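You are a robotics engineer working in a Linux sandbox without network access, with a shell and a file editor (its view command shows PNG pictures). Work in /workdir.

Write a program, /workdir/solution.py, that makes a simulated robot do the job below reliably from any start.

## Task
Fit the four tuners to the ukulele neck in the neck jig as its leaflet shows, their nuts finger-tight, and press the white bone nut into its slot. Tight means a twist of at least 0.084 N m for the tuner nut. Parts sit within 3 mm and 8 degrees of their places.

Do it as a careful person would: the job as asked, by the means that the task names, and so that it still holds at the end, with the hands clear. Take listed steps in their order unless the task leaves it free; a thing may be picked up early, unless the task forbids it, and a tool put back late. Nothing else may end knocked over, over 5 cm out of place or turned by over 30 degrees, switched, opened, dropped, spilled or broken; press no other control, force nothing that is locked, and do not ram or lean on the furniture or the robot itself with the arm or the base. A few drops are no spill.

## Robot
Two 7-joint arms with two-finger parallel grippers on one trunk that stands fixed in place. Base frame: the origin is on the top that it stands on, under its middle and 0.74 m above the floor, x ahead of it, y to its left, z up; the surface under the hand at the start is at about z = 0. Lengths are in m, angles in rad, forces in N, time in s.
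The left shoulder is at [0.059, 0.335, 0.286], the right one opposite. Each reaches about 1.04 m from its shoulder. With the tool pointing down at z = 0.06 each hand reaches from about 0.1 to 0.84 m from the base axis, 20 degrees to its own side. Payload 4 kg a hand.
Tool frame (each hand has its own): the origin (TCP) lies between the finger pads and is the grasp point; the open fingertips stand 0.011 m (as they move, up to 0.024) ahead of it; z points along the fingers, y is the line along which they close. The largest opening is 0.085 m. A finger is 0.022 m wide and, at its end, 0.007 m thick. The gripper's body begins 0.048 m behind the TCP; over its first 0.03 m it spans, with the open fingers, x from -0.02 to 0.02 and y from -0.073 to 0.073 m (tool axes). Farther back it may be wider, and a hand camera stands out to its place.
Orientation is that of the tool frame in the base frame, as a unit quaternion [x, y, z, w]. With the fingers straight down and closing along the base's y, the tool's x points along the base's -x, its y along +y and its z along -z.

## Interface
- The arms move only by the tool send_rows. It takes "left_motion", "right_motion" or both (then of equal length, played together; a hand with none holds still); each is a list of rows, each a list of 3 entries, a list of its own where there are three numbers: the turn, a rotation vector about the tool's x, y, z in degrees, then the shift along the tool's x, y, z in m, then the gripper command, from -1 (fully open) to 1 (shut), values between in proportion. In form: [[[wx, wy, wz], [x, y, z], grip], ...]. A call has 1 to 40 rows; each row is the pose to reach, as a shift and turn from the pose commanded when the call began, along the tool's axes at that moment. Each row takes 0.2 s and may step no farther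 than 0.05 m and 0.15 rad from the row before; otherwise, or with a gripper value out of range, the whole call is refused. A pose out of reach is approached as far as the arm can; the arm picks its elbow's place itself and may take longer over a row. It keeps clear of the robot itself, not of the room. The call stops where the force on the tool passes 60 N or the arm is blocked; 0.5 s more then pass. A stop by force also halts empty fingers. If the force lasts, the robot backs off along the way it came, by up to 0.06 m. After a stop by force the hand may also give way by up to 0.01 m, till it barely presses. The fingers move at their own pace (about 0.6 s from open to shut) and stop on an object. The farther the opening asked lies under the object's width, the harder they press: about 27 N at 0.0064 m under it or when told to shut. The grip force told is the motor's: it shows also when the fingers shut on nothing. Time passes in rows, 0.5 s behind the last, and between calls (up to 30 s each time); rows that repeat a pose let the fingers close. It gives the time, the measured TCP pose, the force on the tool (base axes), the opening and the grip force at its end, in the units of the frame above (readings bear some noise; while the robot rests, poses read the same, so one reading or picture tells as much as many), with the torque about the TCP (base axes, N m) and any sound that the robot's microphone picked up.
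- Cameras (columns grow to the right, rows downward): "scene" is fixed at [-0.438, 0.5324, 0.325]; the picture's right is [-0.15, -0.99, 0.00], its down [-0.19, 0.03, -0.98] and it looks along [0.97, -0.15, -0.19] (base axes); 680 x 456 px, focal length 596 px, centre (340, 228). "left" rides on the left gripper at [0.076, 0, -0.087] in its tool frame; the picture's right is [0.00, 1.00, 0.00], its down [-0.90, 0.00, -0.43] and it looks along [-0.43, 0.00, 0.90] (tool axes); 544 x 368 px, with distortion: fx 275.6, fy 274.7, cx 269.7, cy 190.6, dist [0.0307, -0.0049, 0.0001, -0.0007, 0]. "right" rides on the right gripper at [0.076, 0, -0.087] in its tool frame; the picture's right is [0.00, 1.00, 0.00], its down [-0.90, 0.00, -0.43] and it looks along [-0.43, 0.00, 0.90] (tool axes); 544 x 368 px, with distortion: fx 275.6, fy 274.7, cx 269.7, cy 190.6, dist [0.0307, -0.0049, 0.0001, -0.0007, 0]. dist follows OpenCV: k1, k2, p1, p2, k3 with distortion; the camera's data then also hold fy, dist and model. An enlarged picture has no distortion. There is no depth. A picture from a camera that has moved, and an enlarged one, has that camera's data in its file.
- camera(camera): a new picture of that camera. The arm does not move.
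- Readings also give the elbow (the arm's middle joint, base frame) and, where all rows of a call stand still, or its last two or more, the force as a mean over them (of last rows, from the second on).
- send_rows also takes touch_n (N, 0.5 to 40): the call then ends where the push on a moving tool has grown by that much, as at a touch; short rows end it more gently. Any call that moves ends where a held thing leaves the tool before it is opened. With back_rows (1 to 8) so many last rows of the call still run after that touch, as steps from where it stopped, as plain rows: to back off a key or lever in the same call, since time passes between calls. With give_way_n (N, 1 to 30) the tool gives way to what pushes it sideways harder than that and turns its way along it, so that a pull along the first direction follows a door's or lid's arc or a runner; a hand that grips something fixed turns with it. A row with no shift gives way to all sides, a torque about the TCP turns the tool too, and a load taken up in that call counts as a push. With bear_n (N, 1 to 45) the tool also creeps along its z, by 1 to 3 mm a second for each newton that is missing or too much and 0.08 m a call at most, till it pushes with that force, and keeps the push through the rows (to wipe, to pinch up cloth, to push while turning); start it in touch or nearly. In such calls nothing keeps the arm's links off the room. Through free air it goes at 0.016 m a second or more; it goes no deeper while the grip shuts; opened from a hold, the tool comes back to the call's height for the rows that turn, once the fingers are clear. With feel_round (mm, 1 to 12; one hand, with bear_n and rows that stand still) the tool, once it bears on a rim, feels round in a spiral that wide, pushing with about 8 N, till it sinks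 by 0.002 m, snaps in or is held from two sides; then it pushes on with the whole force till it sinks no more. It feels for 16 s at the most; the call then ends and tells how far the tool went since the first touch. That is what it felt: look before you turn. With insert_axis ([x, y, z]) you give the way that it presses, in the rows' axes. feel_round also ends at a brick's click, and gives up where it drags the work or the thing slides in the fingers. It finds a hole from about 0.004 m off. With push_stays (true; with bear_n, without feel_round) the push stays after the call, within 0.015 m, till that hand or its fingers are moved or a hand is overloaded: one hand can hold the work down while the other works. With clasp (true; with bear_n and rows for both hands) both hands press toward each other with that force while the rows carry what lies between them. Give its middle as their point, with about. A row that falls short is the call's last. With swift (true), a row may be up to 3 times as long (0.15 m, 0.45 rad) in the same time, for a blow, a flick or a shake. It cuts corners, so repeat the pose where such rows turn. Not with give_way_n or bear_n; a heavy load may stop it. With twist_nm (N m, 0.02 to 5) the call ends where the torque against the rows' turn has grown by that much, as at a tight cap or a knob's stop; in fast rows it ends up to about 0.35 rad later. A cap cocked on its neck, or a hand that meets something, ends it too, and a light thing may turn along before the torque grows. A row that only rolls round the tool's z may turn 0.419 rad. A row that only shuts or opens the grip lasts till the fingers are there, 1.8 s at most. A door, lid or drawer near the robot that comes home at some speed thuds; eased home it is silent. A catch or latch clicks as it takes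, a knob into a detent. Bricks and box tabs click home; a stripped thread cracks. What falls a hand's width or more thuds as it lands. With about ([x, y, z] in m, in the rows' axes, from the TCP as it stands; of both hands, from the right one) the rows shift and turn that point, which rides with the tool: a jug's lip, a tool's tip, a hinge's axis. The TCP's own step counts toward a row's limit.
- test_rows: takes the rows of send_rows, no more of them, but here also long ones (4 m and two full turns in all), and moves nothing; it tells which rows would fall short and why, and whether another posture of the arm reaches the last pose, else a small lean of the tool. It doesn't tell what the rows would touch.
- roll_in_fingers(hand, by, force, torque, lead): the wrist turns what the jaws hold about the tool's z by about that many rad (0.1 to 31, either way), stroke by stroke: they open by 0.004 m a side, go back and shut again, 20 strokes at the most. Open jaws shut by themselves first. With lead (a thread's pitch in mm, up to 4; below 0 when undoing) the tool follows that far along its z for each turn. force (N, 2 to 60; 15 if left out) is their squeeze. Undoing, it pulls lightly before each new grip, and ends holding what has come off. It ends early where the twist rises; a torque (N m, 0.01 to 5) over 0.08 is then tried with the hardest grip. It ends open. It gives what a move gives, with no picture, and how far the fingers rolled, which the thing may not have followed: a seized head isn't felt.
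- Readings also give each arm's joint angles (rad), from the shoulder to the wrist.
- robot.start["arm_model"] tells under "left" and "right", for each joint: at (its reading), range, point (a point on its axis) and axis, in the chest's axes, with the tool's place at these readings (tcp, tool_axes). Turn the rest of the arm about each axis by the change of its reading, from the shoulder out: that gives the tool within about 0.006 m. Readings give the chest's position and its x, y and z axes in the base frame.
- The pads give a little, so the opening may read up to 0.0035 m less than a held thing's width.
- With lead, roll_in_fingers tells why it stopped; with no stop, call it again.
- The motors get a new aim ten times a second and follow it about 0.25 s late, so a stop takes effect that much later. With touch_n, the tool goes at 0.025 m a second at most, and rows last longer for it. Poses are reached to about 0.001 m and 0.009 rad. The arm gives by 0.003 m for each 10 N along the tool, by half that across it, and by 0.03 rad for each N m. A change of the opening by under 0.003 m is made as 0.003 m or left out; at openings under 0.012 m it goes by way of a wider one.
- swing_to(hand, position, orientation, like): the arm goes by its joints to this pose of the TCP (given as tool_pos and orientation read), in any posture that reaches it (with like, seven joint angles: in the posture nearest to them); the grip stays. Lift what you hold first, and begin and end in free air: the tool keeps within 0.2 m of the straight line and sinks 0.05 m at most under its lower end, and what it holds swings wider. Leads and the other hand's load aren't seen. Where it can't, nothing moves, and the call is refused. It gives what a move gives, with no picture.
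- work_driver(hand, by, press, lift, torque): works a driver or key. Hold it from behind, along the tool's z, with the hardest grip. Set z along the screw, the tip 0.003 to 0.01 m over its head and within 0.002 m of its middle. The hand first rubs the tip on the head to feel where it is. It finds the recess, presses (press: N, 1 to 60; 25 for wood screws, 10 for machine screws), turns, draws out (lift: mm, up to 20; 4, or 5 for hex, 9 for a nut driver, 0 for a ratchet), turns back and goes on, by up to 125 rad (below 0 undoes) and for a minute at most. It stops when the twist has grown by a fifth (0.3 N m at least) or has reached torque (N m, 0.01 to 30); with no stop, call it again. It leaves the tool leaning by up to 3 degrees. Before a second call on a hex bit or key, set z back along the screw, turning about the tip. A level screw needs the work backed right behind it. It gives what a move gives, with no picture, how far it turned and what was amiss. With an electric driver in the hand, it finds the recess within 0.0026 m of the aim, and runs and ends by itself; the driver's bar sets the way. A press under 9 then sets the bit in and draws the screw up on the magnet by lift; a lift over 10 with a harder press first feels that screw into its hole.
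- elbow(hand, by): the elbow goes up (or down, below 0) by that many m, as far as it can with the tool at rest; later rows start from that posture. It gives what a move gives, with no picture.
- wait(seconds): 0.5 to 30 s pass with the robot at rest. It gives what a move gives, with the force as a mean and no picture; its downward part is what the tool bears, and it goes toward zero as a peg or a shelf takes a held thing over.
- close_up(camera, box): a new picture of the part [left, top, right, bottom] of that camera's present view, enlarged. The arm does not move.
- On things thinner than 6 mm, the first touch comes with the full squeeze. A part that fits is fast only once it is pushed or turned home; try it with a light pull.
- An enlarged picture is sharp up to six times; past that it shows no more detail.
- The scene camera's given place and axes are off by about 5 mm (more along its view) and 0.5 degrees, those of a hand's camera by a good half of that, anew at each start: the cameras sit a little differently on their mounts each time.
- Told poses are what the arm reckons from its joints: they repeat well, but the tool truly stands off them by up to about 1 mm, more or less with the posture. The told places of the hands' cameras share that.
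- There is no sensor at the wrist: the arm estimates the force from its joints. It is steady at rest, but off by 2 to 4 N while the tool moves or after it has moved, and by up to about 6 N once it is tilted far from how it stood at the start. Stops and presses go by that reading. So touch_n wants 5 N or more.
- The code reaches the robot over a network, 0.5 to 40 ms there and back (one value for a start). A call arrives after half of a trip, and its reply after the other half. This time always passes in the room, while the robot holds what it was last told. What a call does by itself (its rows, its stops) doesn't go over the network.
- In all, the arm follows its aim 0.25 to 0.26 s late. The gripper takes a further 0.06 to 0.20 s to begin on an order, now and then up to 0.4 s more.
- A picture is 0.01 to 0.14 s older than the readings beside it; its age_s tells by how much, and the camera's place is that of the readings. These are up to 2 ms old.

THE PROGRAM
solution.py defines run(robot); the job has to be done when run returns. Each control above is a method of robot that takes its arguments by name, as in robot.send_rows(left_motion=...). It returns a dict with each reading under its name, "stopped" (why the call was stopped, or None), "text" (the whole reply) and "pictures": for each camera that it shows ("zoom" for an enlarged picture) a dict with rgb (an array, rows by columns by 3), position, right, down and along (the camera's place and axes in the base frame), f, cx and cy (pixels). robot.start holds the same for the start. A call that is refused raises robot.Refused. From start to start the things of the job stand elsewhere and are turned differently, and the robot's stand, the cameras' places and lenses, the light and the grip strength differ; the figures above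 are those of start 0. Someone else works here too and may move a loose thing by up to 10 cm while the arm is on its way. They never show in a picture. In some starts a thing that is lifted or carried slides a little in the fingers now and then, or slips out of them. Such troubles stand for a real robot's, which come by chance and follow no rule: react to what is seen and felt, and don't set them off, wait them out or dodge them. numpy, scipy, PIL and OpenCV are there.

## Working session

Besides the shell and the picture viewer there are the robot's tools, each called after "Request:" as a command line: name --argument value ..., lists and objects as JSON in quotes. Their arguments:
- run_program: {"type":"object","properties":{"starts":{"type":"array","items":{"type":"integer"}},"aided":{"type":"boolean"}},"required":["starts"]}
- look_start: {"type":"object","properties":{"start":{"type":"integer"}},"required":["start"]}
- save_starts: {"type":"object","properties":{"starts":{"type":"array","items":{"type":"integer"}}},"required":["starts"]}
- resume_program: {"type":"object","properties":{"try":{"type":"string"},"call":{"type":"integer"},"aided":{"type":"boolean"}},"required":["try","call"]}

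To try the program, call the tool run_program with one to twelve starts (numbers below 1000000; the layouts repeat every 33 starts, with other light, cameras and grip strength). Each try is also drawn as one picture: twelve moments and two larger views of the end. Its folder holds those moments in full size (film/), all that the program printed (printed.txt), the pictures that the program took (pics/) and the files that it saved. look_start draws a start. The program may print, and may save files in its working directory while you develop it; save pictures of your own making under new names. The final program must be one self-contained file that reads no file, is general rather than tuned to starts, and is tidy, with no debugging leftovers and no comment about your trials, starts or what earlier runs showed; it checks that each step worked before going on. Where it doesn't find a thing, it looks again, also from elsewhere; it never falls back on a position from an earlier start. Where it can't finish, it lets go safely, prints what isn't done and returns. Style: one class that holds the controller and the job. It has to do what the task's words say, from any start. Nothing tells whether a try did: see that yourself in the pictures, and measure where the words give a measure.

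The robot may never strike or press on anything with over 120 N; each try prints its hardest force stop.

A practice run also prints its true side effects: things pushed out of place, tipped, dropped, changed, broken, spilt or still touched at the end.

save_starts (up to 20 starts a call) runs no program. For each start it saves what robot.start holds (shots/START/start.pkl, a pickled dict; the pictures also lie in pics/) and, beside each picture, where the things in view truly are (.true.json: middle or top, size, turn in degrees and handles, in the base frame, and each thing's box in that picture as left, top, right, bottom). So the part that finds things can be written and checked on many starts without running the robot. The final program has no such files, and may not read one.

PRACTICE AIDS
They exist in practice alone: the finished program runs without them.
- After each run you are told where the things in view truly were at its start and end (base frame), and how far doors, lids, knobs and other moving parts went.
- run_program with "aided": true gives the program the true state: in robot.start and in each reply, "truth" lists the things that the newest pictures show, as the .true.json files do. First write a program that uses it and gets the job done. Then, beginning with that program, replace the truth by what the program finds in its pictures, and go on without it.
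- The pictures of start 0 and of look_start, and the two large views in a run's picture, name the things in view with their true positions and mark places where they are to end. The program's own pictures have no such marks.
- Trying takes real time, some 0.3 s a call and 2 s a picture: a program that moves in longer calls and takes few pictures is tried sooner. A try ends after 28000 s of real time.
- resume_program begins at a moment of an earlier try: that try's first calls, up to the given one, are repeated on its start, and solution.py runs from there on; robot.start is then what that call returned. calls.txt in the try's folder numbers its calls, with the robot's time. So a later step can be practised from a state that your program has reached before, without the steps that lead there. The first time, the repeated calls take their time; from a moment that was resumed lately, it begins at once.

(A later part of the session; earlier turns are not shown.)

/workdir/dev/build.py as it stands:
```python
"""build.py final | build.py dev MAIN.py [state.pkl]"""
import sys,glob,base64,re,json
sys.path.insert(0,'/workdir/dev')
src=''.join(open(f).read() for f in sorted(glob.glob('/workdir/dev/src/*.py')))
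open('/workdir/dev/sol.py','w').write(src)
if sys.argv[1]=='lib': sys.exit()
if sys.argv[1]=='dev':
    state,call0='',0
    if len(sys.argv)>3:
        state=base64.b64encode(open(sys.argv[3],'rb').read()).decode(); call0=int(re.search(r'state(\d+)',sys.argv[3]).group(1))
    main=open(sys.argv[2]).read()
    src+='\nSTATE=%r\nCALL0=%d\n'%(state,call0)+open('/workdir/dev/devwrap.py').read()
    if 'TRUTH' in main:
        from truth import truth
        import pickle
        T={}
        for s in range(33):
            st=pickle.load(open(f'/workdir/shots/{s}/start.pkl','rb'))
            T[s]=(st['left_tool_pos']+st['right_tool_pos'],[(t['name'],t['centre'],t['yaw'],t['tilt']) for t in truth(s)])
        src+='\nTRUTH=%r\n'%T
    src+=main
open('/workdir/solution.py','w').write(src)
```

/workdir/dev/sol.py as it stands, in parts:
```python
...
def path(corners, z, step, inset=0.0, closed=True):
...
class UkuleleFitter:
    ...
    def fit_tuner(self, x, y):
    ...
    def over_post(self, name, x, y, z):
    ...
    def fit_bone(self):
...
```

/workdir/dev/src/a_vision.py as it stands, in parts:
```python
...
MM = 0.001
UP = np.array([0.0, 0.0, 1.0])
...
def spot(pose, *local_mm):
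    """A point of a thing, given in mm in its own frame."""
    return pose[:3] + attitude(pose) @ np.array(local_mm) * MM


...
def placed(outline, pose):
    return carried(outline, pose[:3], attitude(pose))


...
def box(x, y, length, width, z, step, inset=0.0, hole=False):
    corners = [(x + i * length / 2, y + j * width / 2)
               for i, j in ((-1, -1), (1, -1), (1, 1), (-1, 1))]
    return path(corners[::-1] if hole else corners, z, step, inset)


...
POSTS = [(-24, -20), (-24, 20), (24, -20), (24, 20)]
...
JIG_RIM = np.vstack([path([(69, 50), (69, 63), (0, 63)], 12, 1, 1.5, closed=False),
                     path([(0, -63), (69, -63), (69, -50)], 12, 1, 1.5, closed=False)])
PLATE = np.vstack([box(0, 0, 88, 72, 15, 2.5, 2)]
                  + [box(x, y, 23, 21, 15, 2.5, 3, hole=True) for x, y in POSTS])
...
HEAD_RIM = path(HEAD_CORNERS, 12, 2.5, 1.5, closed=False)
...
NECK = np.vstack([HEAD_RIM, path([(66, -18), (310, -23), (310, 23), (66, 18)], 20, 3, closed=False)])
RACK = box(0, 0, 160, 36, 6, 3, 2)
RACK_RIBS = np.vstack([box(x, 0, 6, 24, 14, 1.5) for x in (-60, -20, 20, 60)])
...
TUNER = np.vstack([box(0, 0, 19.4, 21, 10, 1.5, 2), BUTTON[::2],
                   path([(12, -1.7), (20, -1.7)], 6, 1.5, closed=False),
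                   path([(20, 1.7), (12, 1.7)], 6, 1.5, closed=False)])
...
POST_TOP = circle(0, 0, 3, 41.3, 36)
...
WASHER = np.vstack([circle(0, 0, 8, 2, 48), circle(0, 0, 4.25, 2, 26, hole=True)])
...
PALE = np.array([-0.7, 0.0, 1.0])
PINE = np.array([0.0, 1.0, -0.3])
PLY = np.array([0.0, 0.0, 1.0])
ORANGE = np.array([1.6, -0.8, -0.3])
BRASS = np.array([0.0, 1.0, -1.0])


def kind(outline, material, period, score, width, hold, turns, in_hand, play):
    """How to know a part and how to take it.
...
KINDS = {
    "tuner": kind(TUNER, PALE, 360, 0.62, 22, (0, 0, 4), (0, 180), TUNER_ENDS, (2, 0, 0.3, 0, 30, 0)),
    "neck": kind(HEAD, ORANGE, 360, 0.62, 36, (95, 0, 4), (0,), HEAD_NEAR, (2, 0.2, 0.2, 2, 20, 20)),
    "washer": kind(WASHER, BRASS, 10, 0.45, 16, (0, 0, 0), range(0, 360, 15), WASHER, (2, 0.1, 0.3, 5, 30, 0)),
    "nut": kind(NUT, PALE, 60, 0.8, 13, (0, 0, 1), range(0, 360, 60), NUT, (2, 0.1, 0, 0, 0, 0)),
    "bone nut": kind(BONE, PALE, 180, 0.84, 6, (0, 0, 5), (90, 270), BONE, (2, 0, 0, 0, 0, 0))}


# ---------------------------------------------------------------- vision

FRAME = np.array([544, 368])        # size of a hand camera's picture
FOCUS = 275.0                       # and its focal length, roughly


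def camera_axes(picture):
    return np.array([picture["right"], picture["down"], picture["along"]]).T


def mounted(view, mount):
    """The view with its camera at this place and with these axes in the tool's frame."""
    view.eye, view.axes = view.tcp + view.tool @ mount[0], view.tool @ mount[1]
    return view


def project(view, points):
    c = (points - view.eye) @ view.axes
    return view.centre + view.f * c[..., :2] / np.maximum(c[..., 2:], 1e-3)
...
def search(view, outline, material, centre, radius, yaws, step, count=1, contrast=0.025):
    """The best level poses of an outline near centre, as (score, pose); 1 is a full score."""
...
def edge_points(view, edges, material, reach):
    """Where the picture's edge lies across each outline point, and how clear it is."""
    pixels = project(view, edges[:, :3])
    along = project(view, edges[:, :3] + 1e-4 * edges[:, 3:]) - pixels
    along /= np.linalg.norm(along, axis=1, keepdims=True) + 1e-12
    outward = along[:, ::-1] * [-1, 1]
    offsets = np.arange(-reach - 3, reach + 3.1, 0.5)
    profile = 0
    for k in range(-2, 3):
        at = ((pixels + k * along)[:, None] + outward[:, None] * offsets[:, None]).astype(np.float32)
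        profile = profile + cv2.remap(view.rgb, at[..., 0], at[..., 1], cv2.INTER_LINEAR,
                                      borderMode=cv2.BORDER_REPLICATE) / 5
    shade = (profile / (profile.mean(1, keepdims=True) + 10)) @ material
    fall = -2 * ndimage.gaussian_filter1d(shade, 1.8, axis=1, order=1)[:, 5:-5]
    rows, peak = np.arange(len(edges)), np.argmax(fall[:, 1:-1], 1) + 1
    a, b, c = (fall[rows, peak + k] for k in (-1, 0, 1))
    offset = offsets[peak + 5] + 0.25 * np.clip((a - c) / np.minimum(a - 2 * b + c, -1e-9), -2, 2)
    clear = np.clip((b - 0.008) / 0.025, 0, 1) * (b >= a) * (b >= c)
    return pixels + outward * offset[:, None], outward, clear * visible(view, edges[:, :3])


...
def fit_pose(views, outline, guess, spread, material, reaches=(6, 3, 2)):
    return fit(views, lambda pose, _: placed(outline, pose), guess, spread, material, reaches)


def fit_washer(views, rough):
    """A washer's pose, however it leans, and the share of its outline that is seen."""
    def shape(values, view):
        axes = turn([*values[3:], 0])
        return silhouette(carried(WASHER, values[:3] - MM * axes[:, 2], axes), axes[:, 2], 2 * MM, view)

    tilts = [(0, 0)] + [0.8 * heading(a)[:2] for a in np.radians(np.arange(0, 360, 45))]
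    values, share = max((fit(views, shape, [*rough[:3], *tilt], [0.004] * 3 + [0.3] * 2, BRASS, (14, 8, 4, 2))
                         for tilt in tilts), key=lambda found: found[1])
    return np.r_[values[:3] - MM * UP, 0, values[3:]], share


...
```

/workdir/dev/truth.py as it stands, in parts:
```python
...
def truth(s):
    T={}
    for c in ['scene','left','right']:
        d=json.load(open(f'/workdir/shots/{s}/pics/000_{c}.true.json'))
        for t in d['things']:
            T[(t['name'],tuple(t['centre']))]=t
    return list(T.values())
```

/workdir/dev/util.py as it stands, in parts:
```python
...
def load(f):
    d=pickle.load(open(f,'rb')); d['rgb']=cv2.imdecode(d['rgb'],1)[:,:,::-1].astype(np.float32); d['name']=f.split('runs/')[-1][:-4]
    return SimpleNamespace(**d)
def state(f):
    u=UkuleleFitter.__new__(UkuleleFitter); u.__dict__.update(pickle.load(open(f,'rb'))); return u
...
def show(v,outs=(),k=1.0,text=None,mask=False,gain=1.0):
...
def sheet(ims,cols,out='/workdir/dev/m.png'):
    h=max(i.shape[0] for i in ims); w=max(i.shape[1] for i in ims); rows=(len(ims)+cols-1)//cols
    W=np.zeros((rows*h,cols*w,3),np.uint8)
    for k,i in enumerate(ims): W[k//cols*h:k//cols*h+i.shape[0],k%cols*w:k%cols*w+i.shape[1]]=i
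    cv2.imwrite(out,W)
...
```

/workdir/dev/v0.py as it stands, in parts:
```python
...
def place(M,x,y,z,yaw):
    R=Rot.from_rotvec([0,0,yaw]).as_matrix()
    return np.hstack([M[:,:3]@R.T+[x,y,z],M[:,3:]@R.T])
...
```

```bash
cd /workdir; cut -c1-420 runs/013_start1/log.txt | sed -e 's/ q\[[^]]*\]//' -e "s/'name': //; s/'foot_top_z'/z/"
```

```text
#184 t448.7 send_ l n1  p[0.3206, 0.0624, 0.0801] F[-0.6, -0.6, -1.7] T w0.0160 f0 
#185 t450.1 send_ l n4  p[0.3203, 0.0625, 0.07] F[0.2, -1.2, 0.8] T w0.0160 f0 
#186 t451.2 send_ l n1  p[0.3203, 0.0625, 0.0699] F[0.2, -1.2, 0.8] T w0.0061 f22 
#187 t451.9 send_ l n1  p[0.3204, 0.0624, 0.0712] F[-0.2, -0.9, 1.3] T w0.0061 f22 
#188 t452.9 wait l n0 {'seconds': 0.5} p[0.3205, 0.0625, 0.0721] F[-0.1, -0.4, 1.1] T[0.1, 0.06, 0.02] w0.0061 f22 
#189 t453.6 send_ l n1  p[0.3206, 0.0623, 0.0731] F[-0.1, -0.4, 0.2] T w0.0061 f22 
#190 t454.6 wait l n0 {'seconds': 0.5} p[0.3206, 0.0623, 0.073] F[-0.1, -0.4, 0.2] T[0.17, 0.1, 0.07] w0.0061 f22 
#191 t455.3 send_ l n1  p[0.3203, 0.0626, 0.0745] F[0.3, 0.4, -0.1] T w0.0061 f22 
#192 t456.3 wait l n0 {'seconds': 0.5} p[0.3204, 0.0625, 0.0748] F[0.6, 0.1, 0.2] T[-0.01, 0.26, -0.11] w0.0061 f22 
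#193 t457.1 send_ l n1  p[0.3199, 0.0614, 0.076] F[0.1, 0.3, 0.0] T w0.0061 f22 
#194 t458.1 wait l n0 {'seconds': 0.5} p[0.3199, 0.0615, 0.0759] F[0.1, 0.3, -0.1] T[-0.01, 0.18, -0.01] w0.0061 f22 
close_up keys ['stopped', 'text', '1.90 times; it has an f, cx and cy of its own', 'truth', 'pictures']
   truth {'ukulele neck', 'centre': [0.319, 0.112, 0.034], 'yaw': -90.0, 'tilt': 0, z: [0.024, 0.045]} rel tcp [ -0.5967 -50.5882  41.7989]
   truth {'white bone nut', 'centre': [0.319, 0.062, 0.052], 'yaw': -90.0, 'tilt': 0, z: [0.047, 0.057]} rel tcp [-0.8968 -0.5532 23.8989]
#195 picture v0195_pull
#196 t459.8 send_ l n5 {'touch_n': 5} p[0.3206, 0.062, 0.07] F[-0.2, -0.9, 1.3] T[0.29, -0.02, 0.11] w0.0061 f22 stopped in row 5 (left hand): the force on the tool changed by as much as was asked; the commanded pose now lies on the row's line, as far along as the tool got
#197 t460.7 send_ l n1  p[0.3206, 0.062, 0.07] F[-0.1, -1.1, 0.8] T w0.0160 f0 
#198 t461.4 send_ l n1  p[0.3196, 0.0631, 0.0847] F[-0.6, -1.9, -1.5] T w0.0160 f0 
#199 t462.5 send_ l n1  p[0.3197, 0.0631, 0.0846] F[-0.6, -1.9, -1.4] T w0.0000 f18 
#200 t463.2 send_ l n1  p[0.3198, 0.0626, 0.0777] F[0.2, -1.0, -0.1] T w0.0000 f18 
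#201 t464.5 send_ l n4  p[0.3199, 0.0627, 0.077] F[-0.5, -0.5, -1.4] T w0.0000 f19 
#202 t465.9 send_ l n4  p[0.32, 0.0626, 0.0758] F[-0.6, 0.0, -1.3] T w0.0000 f19 
#203 t467.2 send_ l n4  p[0.3203, 0.0627, 0.0752] F[-0.5, -0.5, -0.6] T w0.0000 f13 
#204 t468.5 send_ l n4  p[0.3203, 0.0626, 0.0751] F[-0.7, -0.3, 1.0] T w0.0000 f13 
#205 t469.8 send_ l n4  p[0.3204, 0.0624, 0.075] F[-1.0, 0.0, 3.2] T w0.0000 f13 
#206 t471.1 send_ l n4  p[0.3205, 0.0623, 0.0749] F[-1.4, 0.6, 5.7] T w0.0000 f13 
#207 t472.4 send_ l n4  p[0.3206, 0.0623, 0.0748] F[-1.8, 1.0, 8.1] T w0.0000 f13 
#208 t473.7 send_ l n4  p[0.3207, 0.0622, 0.0747] F[-2.3, 1.4, 10.4] T w0.0000 f13 
#209 t475.0 send_ l n4  p[0.3202, 0.0624, 0.0737] F[-1.7, 1.9, 10.6] T w0.0000 f14 heard: snap
#210 t476.4 send_ l n4  p[0.3202, 0.0624, 0.0736] F[-2.1, 1.8, 13.0] T w0.0000 f13 
#211 t477.7 send_ l n4  p[0.3202, 0.0623, 0.0736] F[-2.5, 2.2, 15.3] T w0.0000 f13 
#212 t479.0 send_ l n4  p[0.3203, 0.0623, 0.0736] F[-2.9, 2.8, 17.7] T w0.0000 f13 
#213 t480.3 send_ l n4  p[0.3203, 0.0622, 0.0736] F[-3.4, 3.2, 20.1] T w0.0000 f13 
   truth {'ukulele neck', 'centre': [0.32, 0.111, 0.034], 'yaw': -90.0, 'tilt': 0, z: [0.024, 0.045]} rel tcp [ -0.1835 -48.959   39.404 ]
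   truth {'white bone nut', 'centre': [0.32, 0.062, 0.045], 'yaw': -90.0, 'tilt': 0, z: [0.04, 0.05]} rel tcp [-0.3578  0.0843 28.5999]
#214 picture v0214_run
#215 t481.0 send_ l n1  p[0.32, 0.0622, 0.0845] F[-0.8, -0.2, -1.3] T w0.0000 f19 
   truth {'ukulele neck', 'centre': [0.32, 0.111, 0.034], 'yaw': -90.0, 'tilt': 0, z: [0.024, 0.045]} rel tcp [  0.0945 -48.9007  50.4024]
   truth {'white bone nut', 'centre': [0.32, 0.062, 0.045], 'yaw': -90.0, 'tilt': 0, z: [0.04, 0.05]} rel tcp [-0.0796  0.1208 39.5002]
#216 picture v0216_run
#217 t482.3 send_ l n1  p[0.3202, 0.0621, 0.0794] F[0.4, 0.0, -0.8] T w0.0160 f0 
#218 t483.6 send_ l n4  p[0.3201, 0.0622, 0.0702] F[0.2, -0.3, -1.3] T w0.0160 f0 
#219 t484.7 send_ l n1  p[0.3201, 0.0622, 0.0702] F[0.4, -0.4, -1.2] T w0.0061 f22 
#220 t485.4 send_ l n1  p[0.32, 0.0624, 0.0705] F[0.2, -0.5, -3.5] T w0.0061 f21 
#221 t486.4 wait l n0 {'seconds': 0.5} p[0.3202, 0.0624, 0.0708] F[0.0, -0.5, -3.5] T[0.2, 0.02, 0.0] w0.0061 f22 
#222 t487.1 send_ l n1  p[0.3201, 0.0623, 0.0724] F[-0.5, -0.1, -4.2] T w0.0061 f22 
#223 t488.1 wait l n0 {'seconds': 0.5} p[0.3201, 0.0623, 0.0728] F[-0.4, -0.1, -4.3] T[-0.04, -0.02, -0.02] w0.0061 f21 
#224 t488.9 send_ l n1  p[0.32, 0.0624, 0.0741] F[-1.0, 0.1, -3.8] T w0.0061 f21 
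#225 t489.9 wait l n0 {'seconds': 0.5} p[0.3199, 0.0624, 0.0739] F[-0.9, 0.1, -3.8] T[0.03, -0.17, -0.14] w0.0061 f22 
#226 t490.6 send_ l n1  p[0.3201, 0.0624, 0.0754] F[-1.5, 0.5, -3.7] T w0.0061 f21 
#227 t491.6 wait l n0 {'seconds': 0.5} p[0.3201, 0.0624, 0.0757] F[-1.4, 0.4, -3.7] T[-0.07, -0.2, -0.03] w0.0061 f22 
   truth {'ukulele neck', 'centre': [0.319, 0.111, 0.04], 'yaw': -90.0, 'tilt': 1, z: [0.026, 0.053]} rel tcp [ -0.9053 -48.7464  35.5053]
   truth {'white bone nut', 'centre': [0.319, 0.062, 0.051], 'yaw': -90.0, 'tilt': 1, z: [0.046, 0.056]} rel tcp [-1.1014  0.2968 24.7014]
#228 picture v0228_pull
#229 t493.1 send_ l n4 {'touch_n': 5} p[0.3199, 0.0622, 0.0726] F[-1.3, -0.9, -1.1] T[0.39, 0.0, 0.12] w0.0061 f22 stopped in row 4 (left hand): the force on the tool changed by as much as was asked; the commanded pose now lies on the row's line, as far along as the tool got
#230 t494.0 send_ l n1  p[0.3199, 0.0621, 0.0726] F[-0.8, -1.3, -1.4] T w0.0160 f0 
#231 t494.7 send_ l n1  p[0.3203, 0.0622, 0.0847] F[-0.1, -2.5, -1.3] T w0.0160 f0 
#232 t495.4 send_ l n1  p[0.3202, 0.0622, 0.0916] F[0.1, -1.7, -0.6] T w0.0160 f0 
#233 t502.7 swing l n0  p[0.3406, -0.0338, 0.0918] F[0.1, 1.5, -1.0] T w0.0160 f0 
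#234 t503.9 send_ l n1  p[0.3401, -0.0337, 0.0733] F[0.0, -1.1, 0.7] T w0.0208 f0 
#235 t505.2 send_ l n4 {'touch_n': 6} p[0.3406, -0.0341, 0.0636] F[-0.1, -1.1, 1.2] T[0.24, 0.02, 0.16] w0.0208 f0 
   truth {'brass tuner washer', 'centre': [0.34, -0.034, 0.04], 'yaw': -70.0, 'tilt': 1, z: [0.039, 0.041]} rel tcp [ 0.3431  0.5334 23.5993]
   truth {'ukulele tuner', 'centre': [0.352, -0.034, 0.036], 'yaw': -90.0, 'tilt': 2, z: [0.015, 0.058]} rel tcp [-8.2693 -7.8185 27.6083]
   truth {'tuner nut', 'centre': [0.34, -0.034, 0.044], 'yaw': -42.0, 'tilt': 2, z: [0.041, 0.048]} rel tcp [ 0.3461  0.526  19.5993]
#236 picture v0236_run
#237 t522.5 roll_ l n0 {'by': 6, 'force': 20, 'torque': 0.12, 'lead': 1.25} p[0.3404, -0.0342, 0.0631] F[0.3, -2.1, -0.2] T[0.26, 0.14, 0.08] w0.0211 f0 fingers rolled: 1.78 / strokes: 3 / stopped: the twist at the wrist rose to the torque asked for
time: 522.5 / fingers rolled: 1.78 / strokes: 3 / stopped: the twist at the wrist rose to the torque asked for
   truth {'brass tuner washer', 'centre': [0.34, -0.034, 0.037], 'yaw': -71.0, 'tilt': 0, z: [0.036, 0.038]} rel tcp [ 0.3896  0.081  26.1008]
   truth {'ukulele tuner', 'centre': [0.352, -0.034, 0.033], 'yaw': -90.0, 'tilt': 0, z: [0.012, 0.054]} rel tcp [-11.0857   3.6178  30.0771]
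   truth {'tuner nut', 'centre': [0.34, -0.034, 0.041], 'yaw': -168.0, 'tilt': 0, z: [0.038, 0.044]} rel tcp [ 0.3975  0.0799 22.1008]
#238 picture v0238_run
#239 t533.7 roll_ l n0 {'by': 6, 'force': 20, 'torque': 0.12, 'lead': 1.25} p[0.3402, -0.0346, 0.063] F[0.6, 1.3, -1.9] T[-0.05, 0.17, 0.11] w0.0211 f0 fingers rolled: 0.035 / strokes: 2 / stopped: the twist at the wrist rose to the torque asked for
time: 533.7 / fingers rolled: 0.035 / strokes: 2 / stopped: the twist at the wrist rose to the torque asked for
   truth {'brass tuner washer', 'centre': [0.34, -0.034, 0.037], 'yaw': -72.0, 'tilt': 0, z: [0.036, 0.038]} rel tcp [ 0.3564  0.4935 26.0006]
   truth {'ukulele tuner', 'centre': [0.352, -0.034, 0.033], 'yaw': -91.0, 'tilt': 0, z: [0.012, 0.054]} rel tcp [-10.8029   4.9272  29.977 ]
   truth {'tuner nut', 'centre': [0.34, -0.034, 0.041], 'yaw': -171.0, 'tilt': 0, z: [0.038, 0.044]} rel tcp [ 0.3642  0.492  22.0006]
#240 picture v0240_run
#241 t544.8 roll_ l n0 {'by': 6, 'force': 20, 'torque': 0.16, 'lead': 1.25} p[0.3401, -0.0345, 0.0628] F[-0.9, -0.9, -0.4] T[0.28, -0.06, -0.05] w0.0216 f0 fingers rolled: 0.017 / strokes: 2 / stopped: the twist at the wrist rose to the torque asked for
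time: 544.8 / fingers rolled: 0.017 / strokes: 2 / stopped: the twist at the wrist rose to the torque asked for
   truth {'brass tuner washer', 'centre': [0.34, -0.034, 0.037], 'yaw': -73.0, 'tilt': 0, z: [0.036, 0.038]} rel tcp [ 0.2357  0.4322 25.8003]
   truth {'ukulele tuner', 'centre': [0.352, -0.034, 0.033], 'yaw': -91.0, 'tilt': 0, z: [0.012, 0.054]} rel tcp [-10.8309   5.0926  29.7768]
   truth {'tuner nut', 'centre': [0.34, -0.034, 0.041], 'yaw': -172.0, 'tilt': 0, z: [0.038, 0.044]} rel tcp [ 0.2435  0.4306 21.8004]
#242 picture v0242_run
#243 t545.5 send_ l n1  p[0.3401, -0.0341, 0.0923] F[-2.7, -0.5, -1.2] T w0.0216 f0 
```

```bash
cd /workdir; for s in 1 5 28; do grep -B3 -A8 "^held tuner" runs/012_start$s/log.txt | grep -E "truth|^held|^short|^felt" | sed -e "s/'name': //; s/'foot_top_z'/z/; s/   truth {'ukulele tuner', 'centre': //" | cut -c1-130; done | head -60; python3 - <<'E'
import sys; sys.path.insert(0,'/workdir/dev')
from truth import truth
import numpy as np
print(open('/workdir/dev/truth.py').read())
for s in range(33):
    T=truth(s); n=[t for t in T if 'neck' in t['name']]
    print(s,[(t['centre'][:2],t['yaw']) for t in n], [ (round(t['centre'][2]*1000),t['tilt']) for t in T if 'washer' in t['name']])
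E
```

```text
[0.352, -0.034, 0.049], 'yaw': -90.0, 'tilt': 0, z: [0.028, 0.07]} rel tcp [11.7999  0.0618  7.2999]
held tuner 0.92 [ 0.4691  0.     -0.132  -0.      8.3436  0.    ]
short [ 0.0003 -0.      0.0004]
[0.352, -0.034, 0.033], 'yaw': -90.0, 'tilt': 1, z: [0.012, 0.054]} rel tcp [11.7879  0.0177  7.2591]
[0.287, -0.034, 0.049], 'yaw': 91.0, 'tilt': 0, z: [0.028, 0.07]} rel tcp [13.7972  0.4104  6.8   ]
held tuner 0.76 [ 0.0488 -0.      0.0457  0.     34.8623 -0.    ]
short [-0.0001 -0.0005  0.0035]
[0.287, -0.034, 0.036], 'yaw': 91.0, 'tilt': 2, z: [0.014, 0.058]} rel tcp [12.8579  0.6764  7.0418]
felt [-0.     -0.0006 -0.0001]
[0.352, 0.014, 0.049], 'yaw': -90.0, 'tilt': 0, z: [0.028, 0.07]} rel tcp [11.7273  0.1234  6.8531]
held tuner 0.92 [ 0.2763 -0.     -0.0819  0.      8.1102 -0.    ]
short [ 0.     -0.0001 -0.0003]
[0.352, 0.014, 0.033], 'yaw': -90.0, 'tilt': 0, z: [0.012, 0.054]} rel tcp [11.6281 -0.0768  6.9535]
[0.288, 0.014, 0.049], 'yaw': 90.0, 'tilt': 0, z: [0.028, 0.07]} rel tcp [-12.8847  -0.2912   6.9253]
held tuner 0.88 [ -0.3712   0.       0.0666   0.     -20.3104  -0.    ]
short [-0.0002 -0.0002  0.0026]
[0.288, 0.014, 0.036], 'yaw': 90.0, 'tilt': 1, z: [0.014, 0.057]} rel tcp [-12.6261  -0.5898   7.0728]
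felt [-0.0007 -0.0004 -0.0001]
[0.202, 0.016, 0.049], 'yaw': -90.0, 'tilt': 0, z: [0.028, 0.07]} rel tcp [12.1913  0.7512  5.9244]
held tuner 0.93 [ 0.6633 -0.     -0.1713 -0.     -3.4106 -0.    ]
short [0.0002 0.     0.0006]
[0.202, 0.016, 0.034], 'yaw': -90.0, 'tilt': 0, z: [0.012, 0.055]} rel tcp [12.5923  1.0496  6.0252]
[0.137, 0.017, 0.046], 'yaw': 90.0, 'tilt': 4, z: [0.024, 0.069]} rel tcp [-12.9817   0.1671   9.5256]
held tuner 0.94 [ 0.9696  0.      0.1524  0.     37.9315 -0.    ]
short [ 0.0001 -0.0006  0.0012]
[0.137, 0.016, 0.033], 'yaw': 90.0, 'tilt': 2, z: [0.011, 0.055]} rel tcp [-12.8743   0.2261   9.2693]
[0.202, 0.064, 0.048], 'yaw': -90.0, 'tilt': 0, z: [0.027, 0.069]} rel tcp [12.8  1.1  6.7]
held tuner 0.99 [ 0.6691 -0.     -0.0559  0.      0.5269 -0.    ]
short [ 0.0004 -0.0002  0.0004]
[0.202, 0.064, 0.033], 'yaw': -90.0, 'tilt': 0, z: [0.012, 0.054]} rel tcp [12.786   0.886   7.0274]
[0.138, 0.064, 0.05], 'yaw': 90.0, 'tilt': 0, z: [0.029, 0.071]} rel tcp [-12.5871   0.2504   6.0252]
held tuner 0.81 [ -0.6969   0.       0.0307   0.     -30.0396  -0.    ]
short [ 0.     -0.0001  0.002 ]
[0.138, 0.064, 0.036], 'yaw': 90.0, 'tilt': 2, z: [0.014, 0.058]} rel tcp [-12.4778  -0.1251   6.1538]
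felt [-0.0015 -0.0003 -0.0004]
[0.352, 0.066, 0.049], 'yaw': -90.0, 'tilt': 0, z: [0.027, 0.07]} rel tcp [12.0004 -0.176   6.2   ]
held tuner 0.79 [ 0.1924  0.      0.0721 -0.     -0.5819  0.    ]
short [ 0.0003 -0.0003  0.0004]
[0.352, 0.065, 0.033], 'yaw': -90.0, 'tilt': 0, z: [0.012, 0.054]} rel tcp [12.1988  0.6244  6.6   ]
[0.289, 0.066, 0.049], 'yaw': 90.0, 'tilt': 0, z: [0.028, 0.07]} rel tcp [-11.0131   0.056    6.378 ]
held tuner 0.76 [ 1.5898  0.      0.0671 -0.      2.7258 -0.    ]
short [ 0.0001 -0.0004  0.0005]
[0.288, 0.066, 0.033], 'yaw': 90.0, 'tilt': 0, z: [0.012, 0.054]} rel tcp [-10.2121  -0.3408   6.6796]
[0.352, 0.114, 0.049], 'yaw': -90.0, 'tilt': 0, z: [0.028, 0.07]} rel tcp [11.9574 -0.0903  7.1717]
held tuner 0.96 [ 0.2815 -0.     -0.0516  0.      6.4968 -0.    ]
short [-0.      0.0003  0.0006]
[0.352, 0.114, 0.033], 'yaw': -90.0, 'tilt': 0, z: [0.012, 0.054]} rel tcp [11.9305  0.1085  7.6525]
[0.288, 0.114, 0.049], 'yaw': 89.0, 'tilt': 0, z: [0.028, 0.07]} rel tcp [11.8746 -0.0602  6.3475]
held tuner 0.86 [-0.3792  0.      0.0322 -0.     30.8516  0.    ]
short [-0.0001  0.0002  0.0004]
[0.287, 0.114, 0.033], 'yaw': 90.0, 'tilt': 2, z: [0.011, 0.055]} rel tcp [11.6229 -0.4328  6.4094]
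import json,pickle
def truth(s):
    T={}
    for c in ['scene','left','right']:
        d=json.load(open(f'/workdir/shots/{s}/pics/000_{c}.true.json'))
        for t in d['things']:
            T[(t['name'],tuple(t['centre']))]=t
    return list(T.values())

0 [([0.828, 0.492], -130.0)] [(15, 0), (13, 54), (15, 0), (15, 0)]
1 [([0.445, 0.112], -90.0)] [(15, 0), (15, 0), (15, 0), (15, 0)]
2 [([0.454, 0.264], -87.0)] [(15, 0), (15, 0), (15, 0), (15, 0)]
3 [([0.734, 0.398], -134.0)] [(15, 0), (15, 0), (15, 0), (15, 0)]
4 [([0.438, 0.196], -88.0)] [(15, 0), (15, 0), (15, 0), (15, 0)]
5 [([0.316, 0.214], -89.0)] [(15, 0), (15, 0), (15, 0), (15, 0)]
6 [([0.43, 0.148], -86.0)] [(13, 56), (15, 0), (15, 0), (7, 0)]
7 [([0.421, 0.172], -91.0)] [(15, 0), (15, 0), (15, 0), (15, 0)]
8 [([0.828, 0.493], -128.0)] [(15, 0), (15, 0), (15, 0), (15, 0)]
9 [([0.439, 0.188], -89.0)] [(15, 0), (13, 54), (15, 0), (7, 0)]
10 [([0.833, 0.487], -132.0)] [(15, 0), (15, 0), (12, 44), (15, 0)]
11 [([0.453, 0.292], -88.0)] [(15, 0), (15, 0), (15, 0), (15, 0)]
12 [([0.395, 0.2], -80.0)] [(15, 0), (15, 0), (15, 0), (7, 0)]
13 [([0.737, 0.394], -136.0)] [(15, 0), (15, 0), (15, 0), (15, 0)]
14 [([0.356, 0.265], -86.0)] [(12, 49), (15, 0), (15, 0), (15, 0)]
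15 [([0.466, 0.239], -90.0)] [(15, 0), (15, 0), (15, 0), (11, 36)]
16 [([0.461, 0.124], -93.0)] [(15, 0), (15, 0), (15, 0), (11, 32)]
17 [([0.44, 0.198], -87.0)] [(15, 0), (15, 0), (15, 0), (15, 0)]
18 [([0.435, 0.196], -89.0)] [(15, 0), (15, 0), (15, 0), (15, 0)]
19 [([0.413, 0.244], -90.0)] [(15, 0), (12, 45), (15, 0), (15, 0)]
20 [([0.774, 0.43], -135.0)] [(15, 0), (15, 0), (15, 0), (7, 0)]
21 [([0.441, 0.122], -89.0)] [(7, 0), (15, 0), (15, 0), (15, 0)]
22 [([0.461, 0.309], -92.0)] [(15, 0), (15, 0), (15, 0), (7, 0)]
23 [([0.431, 0.314], -87.0)] [(12, 54), (11, 32), (7, 0), (7, 0)]
24 [([0.468, 0.328], -93.0)] [(15, 0), (15, 0), (15, 0), (15, 0)]
25 [([0.383, 0.196], -88.0)] [(12, 47), (15, 0), (15, 0), (15, 0)]
26 [([0.444, 0.179], -86.0)] [(15, 0), (15, 0), (15, 0), (15, 0)]
27 [([0.45, 0.197], -90.0)] [(15, 0), (12, 47), (15, 0), (11, 34)]
28 [([0.436, 0.234], -88.0)] [(15, 0), (15, 0), (15, 0), (13, 51)]
29 [([0.396, 0.196], -85.0)] [(15, 0), (13, 54), (15, 0), (11, 33)]
30 [([0.44, 0.295], -89.0)] [(15, 0), (15, 0), (15, 0), (7, 0)]
31 [([0.4, 0.241], -89.0)] [(15, 0), (15, 0), (15, 8), (15, 0)]
32 [([0.449, 0.168], -89.0)] [(15, 0), (15, 0), (13, 54), (13, 49)]
```

```bash
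cd /workdir; grep -h "feel_round" runs/0*/log.txt | sed -e 's/.*q\[[^]]*\]//' | sort | uniq -c | sort -rn | head -20; grep -h -B3 -A2 "left the tool" runs/0*/log.txt | cut -c1-260; python3 dev/util.py 4 0.75 $(for s in 1 5 28; do grep -B1 "^held tuner" runs/012_start$s/log.txt | grep picture | awk -v s=$s '{print "runs/012_start" s "/" $3 ".pkl"}'; done) runs/012_start1/v00{40,58,75,93}*.pkl
```

```text
      1  the right tool went since the first touch: [0.0001, -0.0027, -0.0033]
      1  the right tool went since the first touch: [-0.0014, -0.0004, -0.0023]
      1  the left tool went since the first touch: [0.0005, -0.0005, -0.0031]
      1  the left tool went since the first touch: [0.0003, 0.0029, -0.0034]
      1  the left tool went since the first touch: [0.0003, 0.0021, -0.0035]
      1  the left tool went since the first touch: [0.0002, 0.0035, -0.0035]
      1  the left tool went since the first touch: [0.0, 0.0031, -0.0035]
      1  the left tool went since the first touch: [-0.0034, 0.0002, -0.0033]
      1  the left tool went since the first touch: [-0.0023, -0.0017, -0.0035]
      1  the left tool went since the first touch: [-0.0023, -0.0007, -0.0034]
      1  the left tool went since the first touch: [-0.0021, 0.0008, -0.0036]
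      1  the left tool went since the first touch: [-0.0018, -0.0018, -0.0035]
      1  the left tool went since the first touch: [-0.0015, 0.0021, -0.0036]
      1  the left tool went since the first touch: [-0.0013, 0.0021, -0.0035]
      1  the left tool went since the first touch: [-0.0013, 0.0005, -0.0035]
      1  the left tool went since the first touch: [-0.001, 0.0001, -0.0035]
      1  the left tool went since the first touch: [-0.0009, 0.0004, 0.0]
      1  the left tool went since the first touch: [-0.0009, 0.0001, -0.0035]
      1  the left tool went since the first touch: [-0.0008, 0.0017, -0.0035]
      1  the left tool went since the first touch: [-0.0007, 0.0032, -0.0034]
#108 t218.6 send_ l n1  p[0.8074, 0.4671, 0.0878] F[-0.8, 0.1, 0.3] T w0.0525 f0 q[-0.12, 1.2, -0.03, 0.53, 0.21, 1.23, 2.33] 
#109 t222.1 send_ l n15 {'touch_n': 7.0} p[0.8075, 0.4669, 0.0283] F[-1.1, -0.5, 1.7] T[-0.03, 0.09, 0.0] w0.0525 f0 q[-0.12, 1.26, -0.03, 0.59, 0.22, 1.12, 2.3] 
#110 t223.7 send_ l n1  p[0.8082, 0.467, 0.0292] F[-1.2, -0.9, 0.3] T w0.0372 f27 q[-0.12, 1.26, -0.03, 0.58, 0.22, 1.13, 2.31] 
#111 t225.6 send_ l n5  p[0.8081, 0.4667, 0.0925] F[-1.7, 0.3, -0.3] T w0.0127 f3 q[-0.12, 1.2, -0.04, 0.52, 0.22, 1.25, 2.33] stopped in row 5 (left hand): the held thing left the tool; the commanded pose is now the measured one
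#112 t226.7 send_ l n1  p[0.808, 0.4667, 0.0921] F[-1.9, 0.4, -0.1] T w0.0447 f0 q[-0.12, 1.2, -0.04, 0.52, 0.22, 1.25, 2.33] 
grasped False
--
#30 t70.1 send_ l n1  p[0.1581, -0.1365, 0.0869] F[-0.8, -1.7, 2.0] T w0.0315 f0 q[1.35, 0.65, -0.02, 1.71, 0.02, 0.78, 0.08] 
#31 t73.6 send_ l n15 {'touch_n': 7.0} p[0.158, -0.136, 0.0282] F[-0.2, -1.1, 2.0] T[0.11, -0.01, 0.12] w0.0315 f0 q[1.35, 0.76, -0.02, 1.74, 0.02, 0.64, 0.07] 
#32 t74.7 send_ l n1  p[0.1581, -0.1361, 0.0281] F[-0.1, -1.0, 1.6] T w0.0220 f38 q[1.35, 0.76, -0.02, 1.74, 0.02, 0.64, 0.07] 
#33 t76.1 send_ l n5  p[0.158, -0.136, 0.0858] F[0.1, -1.5, -0.9] T w0.0000 f30 q[1.34, 0.65, -0.03, 1.71, 0.03, 0.77, 0.07] stopped in row 5 (left hand): the held thing left the tool; the commanded pose is now the measured one
#34 t77.2 send_ l n1  p[0.1579, -0.1361, 0.0859] F[0.4, -1.2, -1.2] T w0.0308 f0 q[1.34, 0.65, -0.03, 1.71, 0.03, 0.77, 0.07] 
#35 t77.9 send_ l n1  p[0.158, -0.1356, 0.0918] F[2.1, -0.7, 0.0] T w0.0308 f0 q[1.34, 0.64, -0.03, 1.71, 0.03, 0.79, 0.07] 
--
#46 t92.9 send_ l n1  p[0.184, -0.2493, 0.087] F[-0.1, -0.3, 1.7] T w0.0312 f0 q[1.36, 0.87, 0.01, 1.24, -0.02, 1.03, -2.09] 
#47 t96.4 send_ l n15 {'touch_n': 7.0} p[0.1843, -0.2498, 0.0281] F[0.5, 0.4, 2.3] T[-0.08, -0.07, 0.16] w0.0312 f0 q[1.35, 0.96, -0.0, 1.27, -0.0, 0.92, -2.1] 
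#48 t97.3 send_ l n1  p[0.1844, -0.2499, 0.0282] F[0.6, 0.4, 2.6] T w0.0220 f38 q[1.35, 0.96, -0.0, 1.27, -0.0, 0.92, -2.1] 
#49 t98.7 send_ l n5  p[0.1841, -0.2495, 0.0819] F[-0.8, -2.3, -0.3] T w0.0000 f29 q[1.36, 0.88, 0.0, 1.24, -0.0, 1.02, -2.09] stopped in row 5 (left hand): the held thing left the tool; the commanded pose is now the measured one
#50 t99.8 send_ l n1  p[0.1841, -0.2495, 0.0818] F[-0.7, -2.2, -0.4] T w0.0308 f0 q[1.36, 0.88, 0.0, 1.24, -0.0, 1.02, -2.09] 
#51 t100.5 send_ l n1  p[0.184, -0.2494, 0.0926] F[-1.1, -0.2, -2.4] T w0.0308 f0 q[1.36, 0.86, 0.0, 1.23, -0.0, 1.04, -2.09] 
```

View /workdir/dev/m.png

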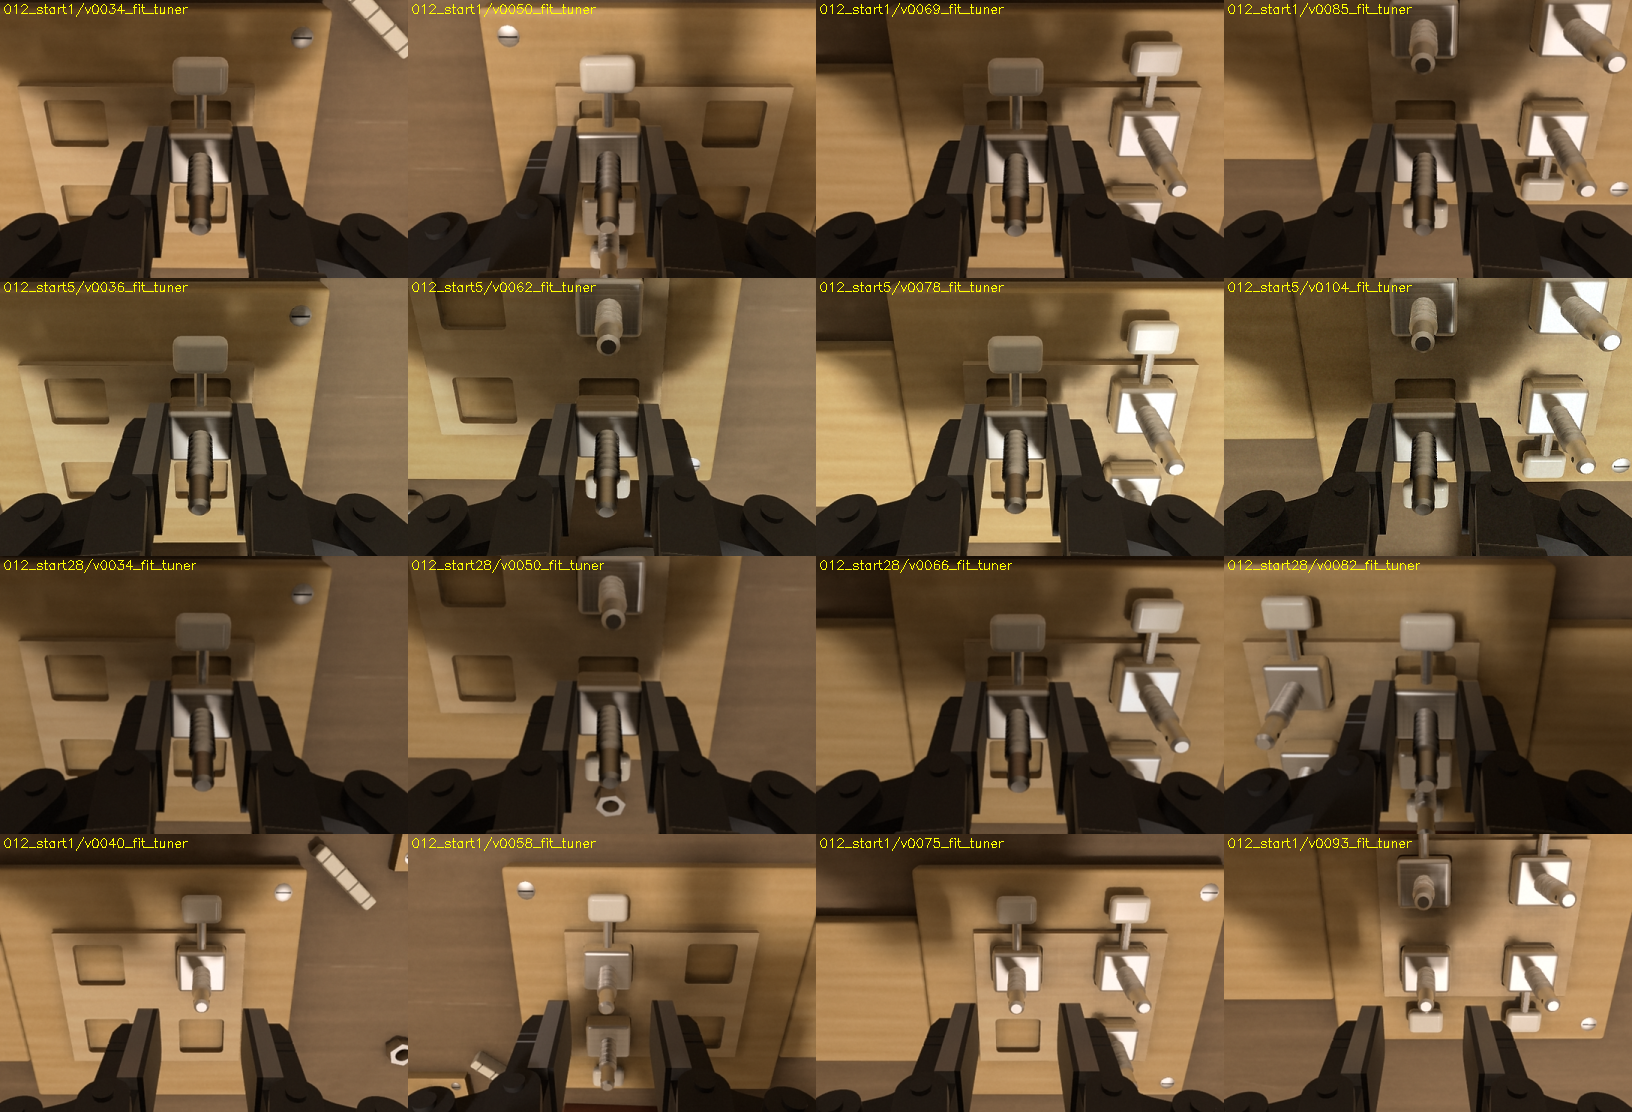

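```bash
cd /workdir; cp -r dev/src dev/src_012; python3 - <<'E'
import re
p='/workdir/dev/src/a_vision.py'; s=open(p).read()
def sub(a,b):
    global s
    assert s.count(a)==1,(s.count(a),a); s=s.replace(a,b)
sub('''RACK = box(''','''LIP = np.vstack([HEAD_RIM[HEAD_RIM[:, 0] > 0.02], path([(66, -18), (66, 18)], 20, 1, 2, closed=False)])
RACK = box(''')
sub('''BRASS = np.array([0.0, 1.0, -1.0])
''','''BRASS = np.array([0.0, 1.0, -1.0])
BRASS_OR_GLARE = np.array([BRASS, [0.0, 0.4, 0.0]]).T
''')
sub('''TUNER_ENDS, (2, 0, 0.3, 0, 30, 0)),''','''TUNER_ENDS, (2, 0, 0.1, 0, 2, 0)),''')
sub('''    "washer": kind(WASHER, BRASS, 10, 0.45, 16, (0, 0, 0), range(0, 360, 15), WASHER, (2, 0.1, 0.3, 5, 30, 0)),''',
    '''    "washer": kind(WASHER, BRASS_OR_GLARE, 10, 0.5, 16, (0, 0, 0), range(0, 360, 15), WASHER, (2, 0.1, 0.3, 5, 30, 0)),''')
sub('''BONE, (2, 0, 0, 0, 0, 0))}
''','''BONE, (2, 0, 0, 0, 0, 0))}


def fitting(z, hover, field, mark, material, entry, slack):
    """How to put a part in, with lengths in mm.

    It is let down to the height z on the jig. When it hovers so high over that, a
    picture of field (x and z from there, and radius) shows it and a mark of its place.
    The last entry of the way is gone by touch, and it is in if no more than slack is left.
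    """
    return SimpleNamespace(z=z, hover=hover * MM, field=field, mark=mark, material=material,
                           entry=entry * MM, slack=slack * MM)


FITTINGS = {
    "tuner": fitting(12, 16, (0, 20, 48), PLATE, PLY, 7, 1.5),
    "neck": fitting(24, 36, (40, 36, 40), JIG_RIM, PINE, 34, 26),
    "washer": fitting(36, 44, (0, 32, 24), POST_TOP, PALE, 22, 3.5),
    "nut": fitting(45, 35, (0, 23, 24), POST_TOP, PALE, 13, 2.5),
    "bone nut": fitting(41, 12, (-4, 7, 38), LIP, ORANGE, 7, 1.8)}
''')
sub('''    shade = (profile / (profile.mean(1, keepdims=True) + 10)) @ material
    fall = -2 * ndimage.gaussian_filter1d(shade, 1.8, axis=1, order=1)[:, 5:-5]
''','''    shades = (profile / (profile.mean(1, keepdims=True) + 10)) @ material.reshape(3, -1)
    fall = -2 * ndimage.gaussian_filter1d(shades, 1.8, axis=1, order=1)[:, 5:-5].min(-1)
''')
sub('''[0.004] * 3 + [0.3] * 2, BRASS, (14, 8, 4, 2))
                         for tilt in tilts), key=lambda found: found[1])''','''[0.004] * 3 + [0.3] * 2,
                             BRASS_OR_GLARE, (14, 8, 4, 2)) for tilt in tilts), key=lambda found: found[1])''')
open(p,'w').write(s)
E
cat > dev/t8.py <<'E'
from util import *
ims=[]
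for s in (1,5,28):
    st=sorted(glob.glob(f'/workdir/runs/012_start{s}/state*.pkl')); u=state(st[-1])
    for f in sorted(glob.glob(f'/workdir/runs/012_start{s}/v*over_post.pkl')):
        v=load(f); jig=u.jig_for[v.hand]; guess=np.r_[spot(jig,-24,-20,12),0]
        keep = placed(POST_TOP, guess); keep = np.sum(np.cross(keep[:, 3:], UP) * (v.eye - keep[:, :3]), 1) < 0.02
        a,sa=fit_pose([v],POST_TOP[keep],guess,[0.001,0.001,1e-6,1e-6],PALE,(16,8,4,2))
        b,sb=fit_pose([v],POST_TOP,guess,[0.001,0.001,1e-6,1e-6],PALE,(16,8,4,2))
        print(v.name,(a-guess)[:2]*1000,round(sa,2),(b-guess)[:2]*1000,round(sb,2))
        ims.append(show(v,[placed(POST_TOP,b)],0.75))
    f=sorted(glob.glob(f'/workdir/runs/012_start{s}/v*fit_bone.pkl'))[0]
    v=load(f); jig=u.jig_for[v.hand]; guess=jig+[0,0,0.024,0]
    b,sb=fit_pose([v],LIP,guess,[0.001,0.001,3e-4,0.004],ORANGE,(12,6,3,2)); print(v.name,(b-guess)*1000,sb)
    ims.append(show(v,[placed(LIP,b)],0.75))
    f=sorted(glob.glob(f'/workdir/runs/012_start{s}/v*fit_washer.pkl'))[-1]
    v=load(f); jig=u.jig_for[v.hand]; guess=np.r_[spot(jig,-24,-20,36),0]
    b,sb=fit_pose([v],WASHER,guess,[0.001,0.001,1e-6,1e-6],BRASS_OR_GLARE,(12,6,3,2)); print(v.name,(b-guess)*1000,sb)
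    ims.append(show(v,[placed(WASHER,b)],0.75))
    F=sorted(glob.glob(f'/workdir/runs/012_start{s}/v*fit_tuner.pkl')); nums=[int(re.search(r'state(\d+)',x).group(1)) for x in st]
    for k,(x,y) in enumerate(POSTS):
        v=load([f for f in F if int(re.search(r'/v(\d+)',f).group(1))==nums[k+1]][0]); jig=u.jig_for[v.hand]; guess=np.r_[spot(jig,x,y,12),jig[3]+np.copysign(np.pi/2,y)]
        b,sb=fit_pose([v],POST_TOP,guess,[0.001,0.001,1e-6,1e-6],PALE,(6,3,2))
        c,sc=fit_pose([v],TUNER,guess,[0.001,0.001,1e-6,0.03],PALE,(6,3,2))
        print('   ',v.name,'post',(b-guess)[:2]*1000,round(sb,2),'tuner',(c-guess)*1000,round(sc,2), search(v,POST_TOP,PALE,guess,0.006,[0],0.0003)[0][0].__round__(2),(search(v,POST_TOP,PALE,guess,0.006,[0],0.0003)[0][1]-guess)[:2]*1000)
        if k==3: ims.append(show(v,[placed(POST_TOP,b),placed(TUNER,c)],0.75))
sheet(ims,5)
E
cd dev; python3 t8.py
```

```text
012_start1/v0133_over_post [-0.4695 -0.5998] 0.95 [-0.463  -0.5987] 0.97
012_start1/v0152_over_post [-0.1439 -1.6201] 0.91 [-0.3247 -1.4206] 0.78
012_start1/v0175_fit_bone [ 1.6239 -0.2028 -0.0816 -2.7146] 0.7306648454431982
012_start1/v0142_fit_washer [-1.6816 -1.0874 -0.      0.    ] 0.495869357716528
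    012_start1/v0040_fit_tuner post [-0.6213  0.5305] 0.28 tuner [  0.3913   0.2345  -0.     -18.9448] 0.8 0.75 [ 0.6 -0.6]
    012_start1/v0058_fit_tuner post [-1.102  -0.6867] 0.97 tuner [ 0.2275 -0.4613  0.      5.8035] 0.84 0.94 [-1.2 -0.9]
    012_start1/v0075_fit_tuner post [ 0.4206 -0.6019] 0.45 tuner [ -0.184    0.5765  -0.     -15.6835] 0.78 0.74 [ 0.3 -0.3]
    012_start1/v0093_fit_tuner post [-0.5499  0.5599] 0.34 tuner [0.0164 0.0885 0.     9.0859] 0.72 0.93 [ 0.6 -0.6]
012_start5/v0168_over_post [-0.1542  0.0995] 1.0 [-0.141   0.1102] 1.0
012_start5/v0187_over_post [-0.1894 -0.3184] 1.0 [-0.2003 -0.3121] 0.94
012_start5/v0228_fit_bone [ 1.2646  0.7145 -0.1137 -2.1378] 0.8863803204996353
012_start5/v0177_fit_washer [-1.1652 -0.111  -0.      0.    ] 0.6239572666083825
    012_start5/v0042_fit_tuner post [0.462 0.748] 0.45 tuner [ 0.0311 -0.9366 -0.     29.8584] 0.64 0.65 [ 0.3 -0.6]
    012_start5/v0068_fit_tuner post [0.1855 0.6235] 0.52 tuner [-0.2341  0.2359 -0.     18.6839] 0.85 0.67 [ 0.9 -0.3]
    012_start5/v0084_fit_tuner post [-0.0748 -0.8124] 0.45 tuner [ -0.1403   0.7734  -0.     -15.5107] 0.81 0.62 [ 0.  -0.6]
    012_start5/v0112_fit_tuner post [ 0.399  -0.0839] 0.67 tuner [ -0.4902  -0.8908   0.     -17.2753] 0.6 0.89 [0.3 0.3]
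012_start28/v0144_over_post [ 0.6467 -0.5246] 0.52 [-0.7004  0.4285] 0.22
012_start28/v0163_over_post [ 0.0247 -1.063 ] 0.82 [-0.2925 -0.8142] 0.75
012_start28/v0186_fit_bone [-1.0013 -0.0849 -0.0042 -0.7753] 0.7659297571959842
012_start28/v0153_fit_washer [ 0.1434  0.2522 -0.      0.    ] 0.29031913243435303
    012_start28/v0040_fit_tuner post [-0.3645  0.676 ] 0.31 tuner [  0.1448   0.2025  -0.     -24.105 ] 0.79 0.8 [ 0.3 -0.6]
    012_start28/v0056_fit_tuner post [-0.1076  0.2906] 0.5 tuner [-0.5066  0.0437 -0.     18.3587] 0.76 0.92 [ 0.3 -0.6]
    012_start28/v0072_fit_tuner post [0.3373 0.6156] 0.5 tuner [ -0.2835   0.644   -0.     -12.5289] 0.79 0.8 [ 0.  -0.3]
    012_start28/v0088_fit_tuner post [-0.701   0.2437] 1.0 tuner [  0.3464   0.1703   0.     -14.7535] 0.76 0.93 [-0.6  0. ]
```

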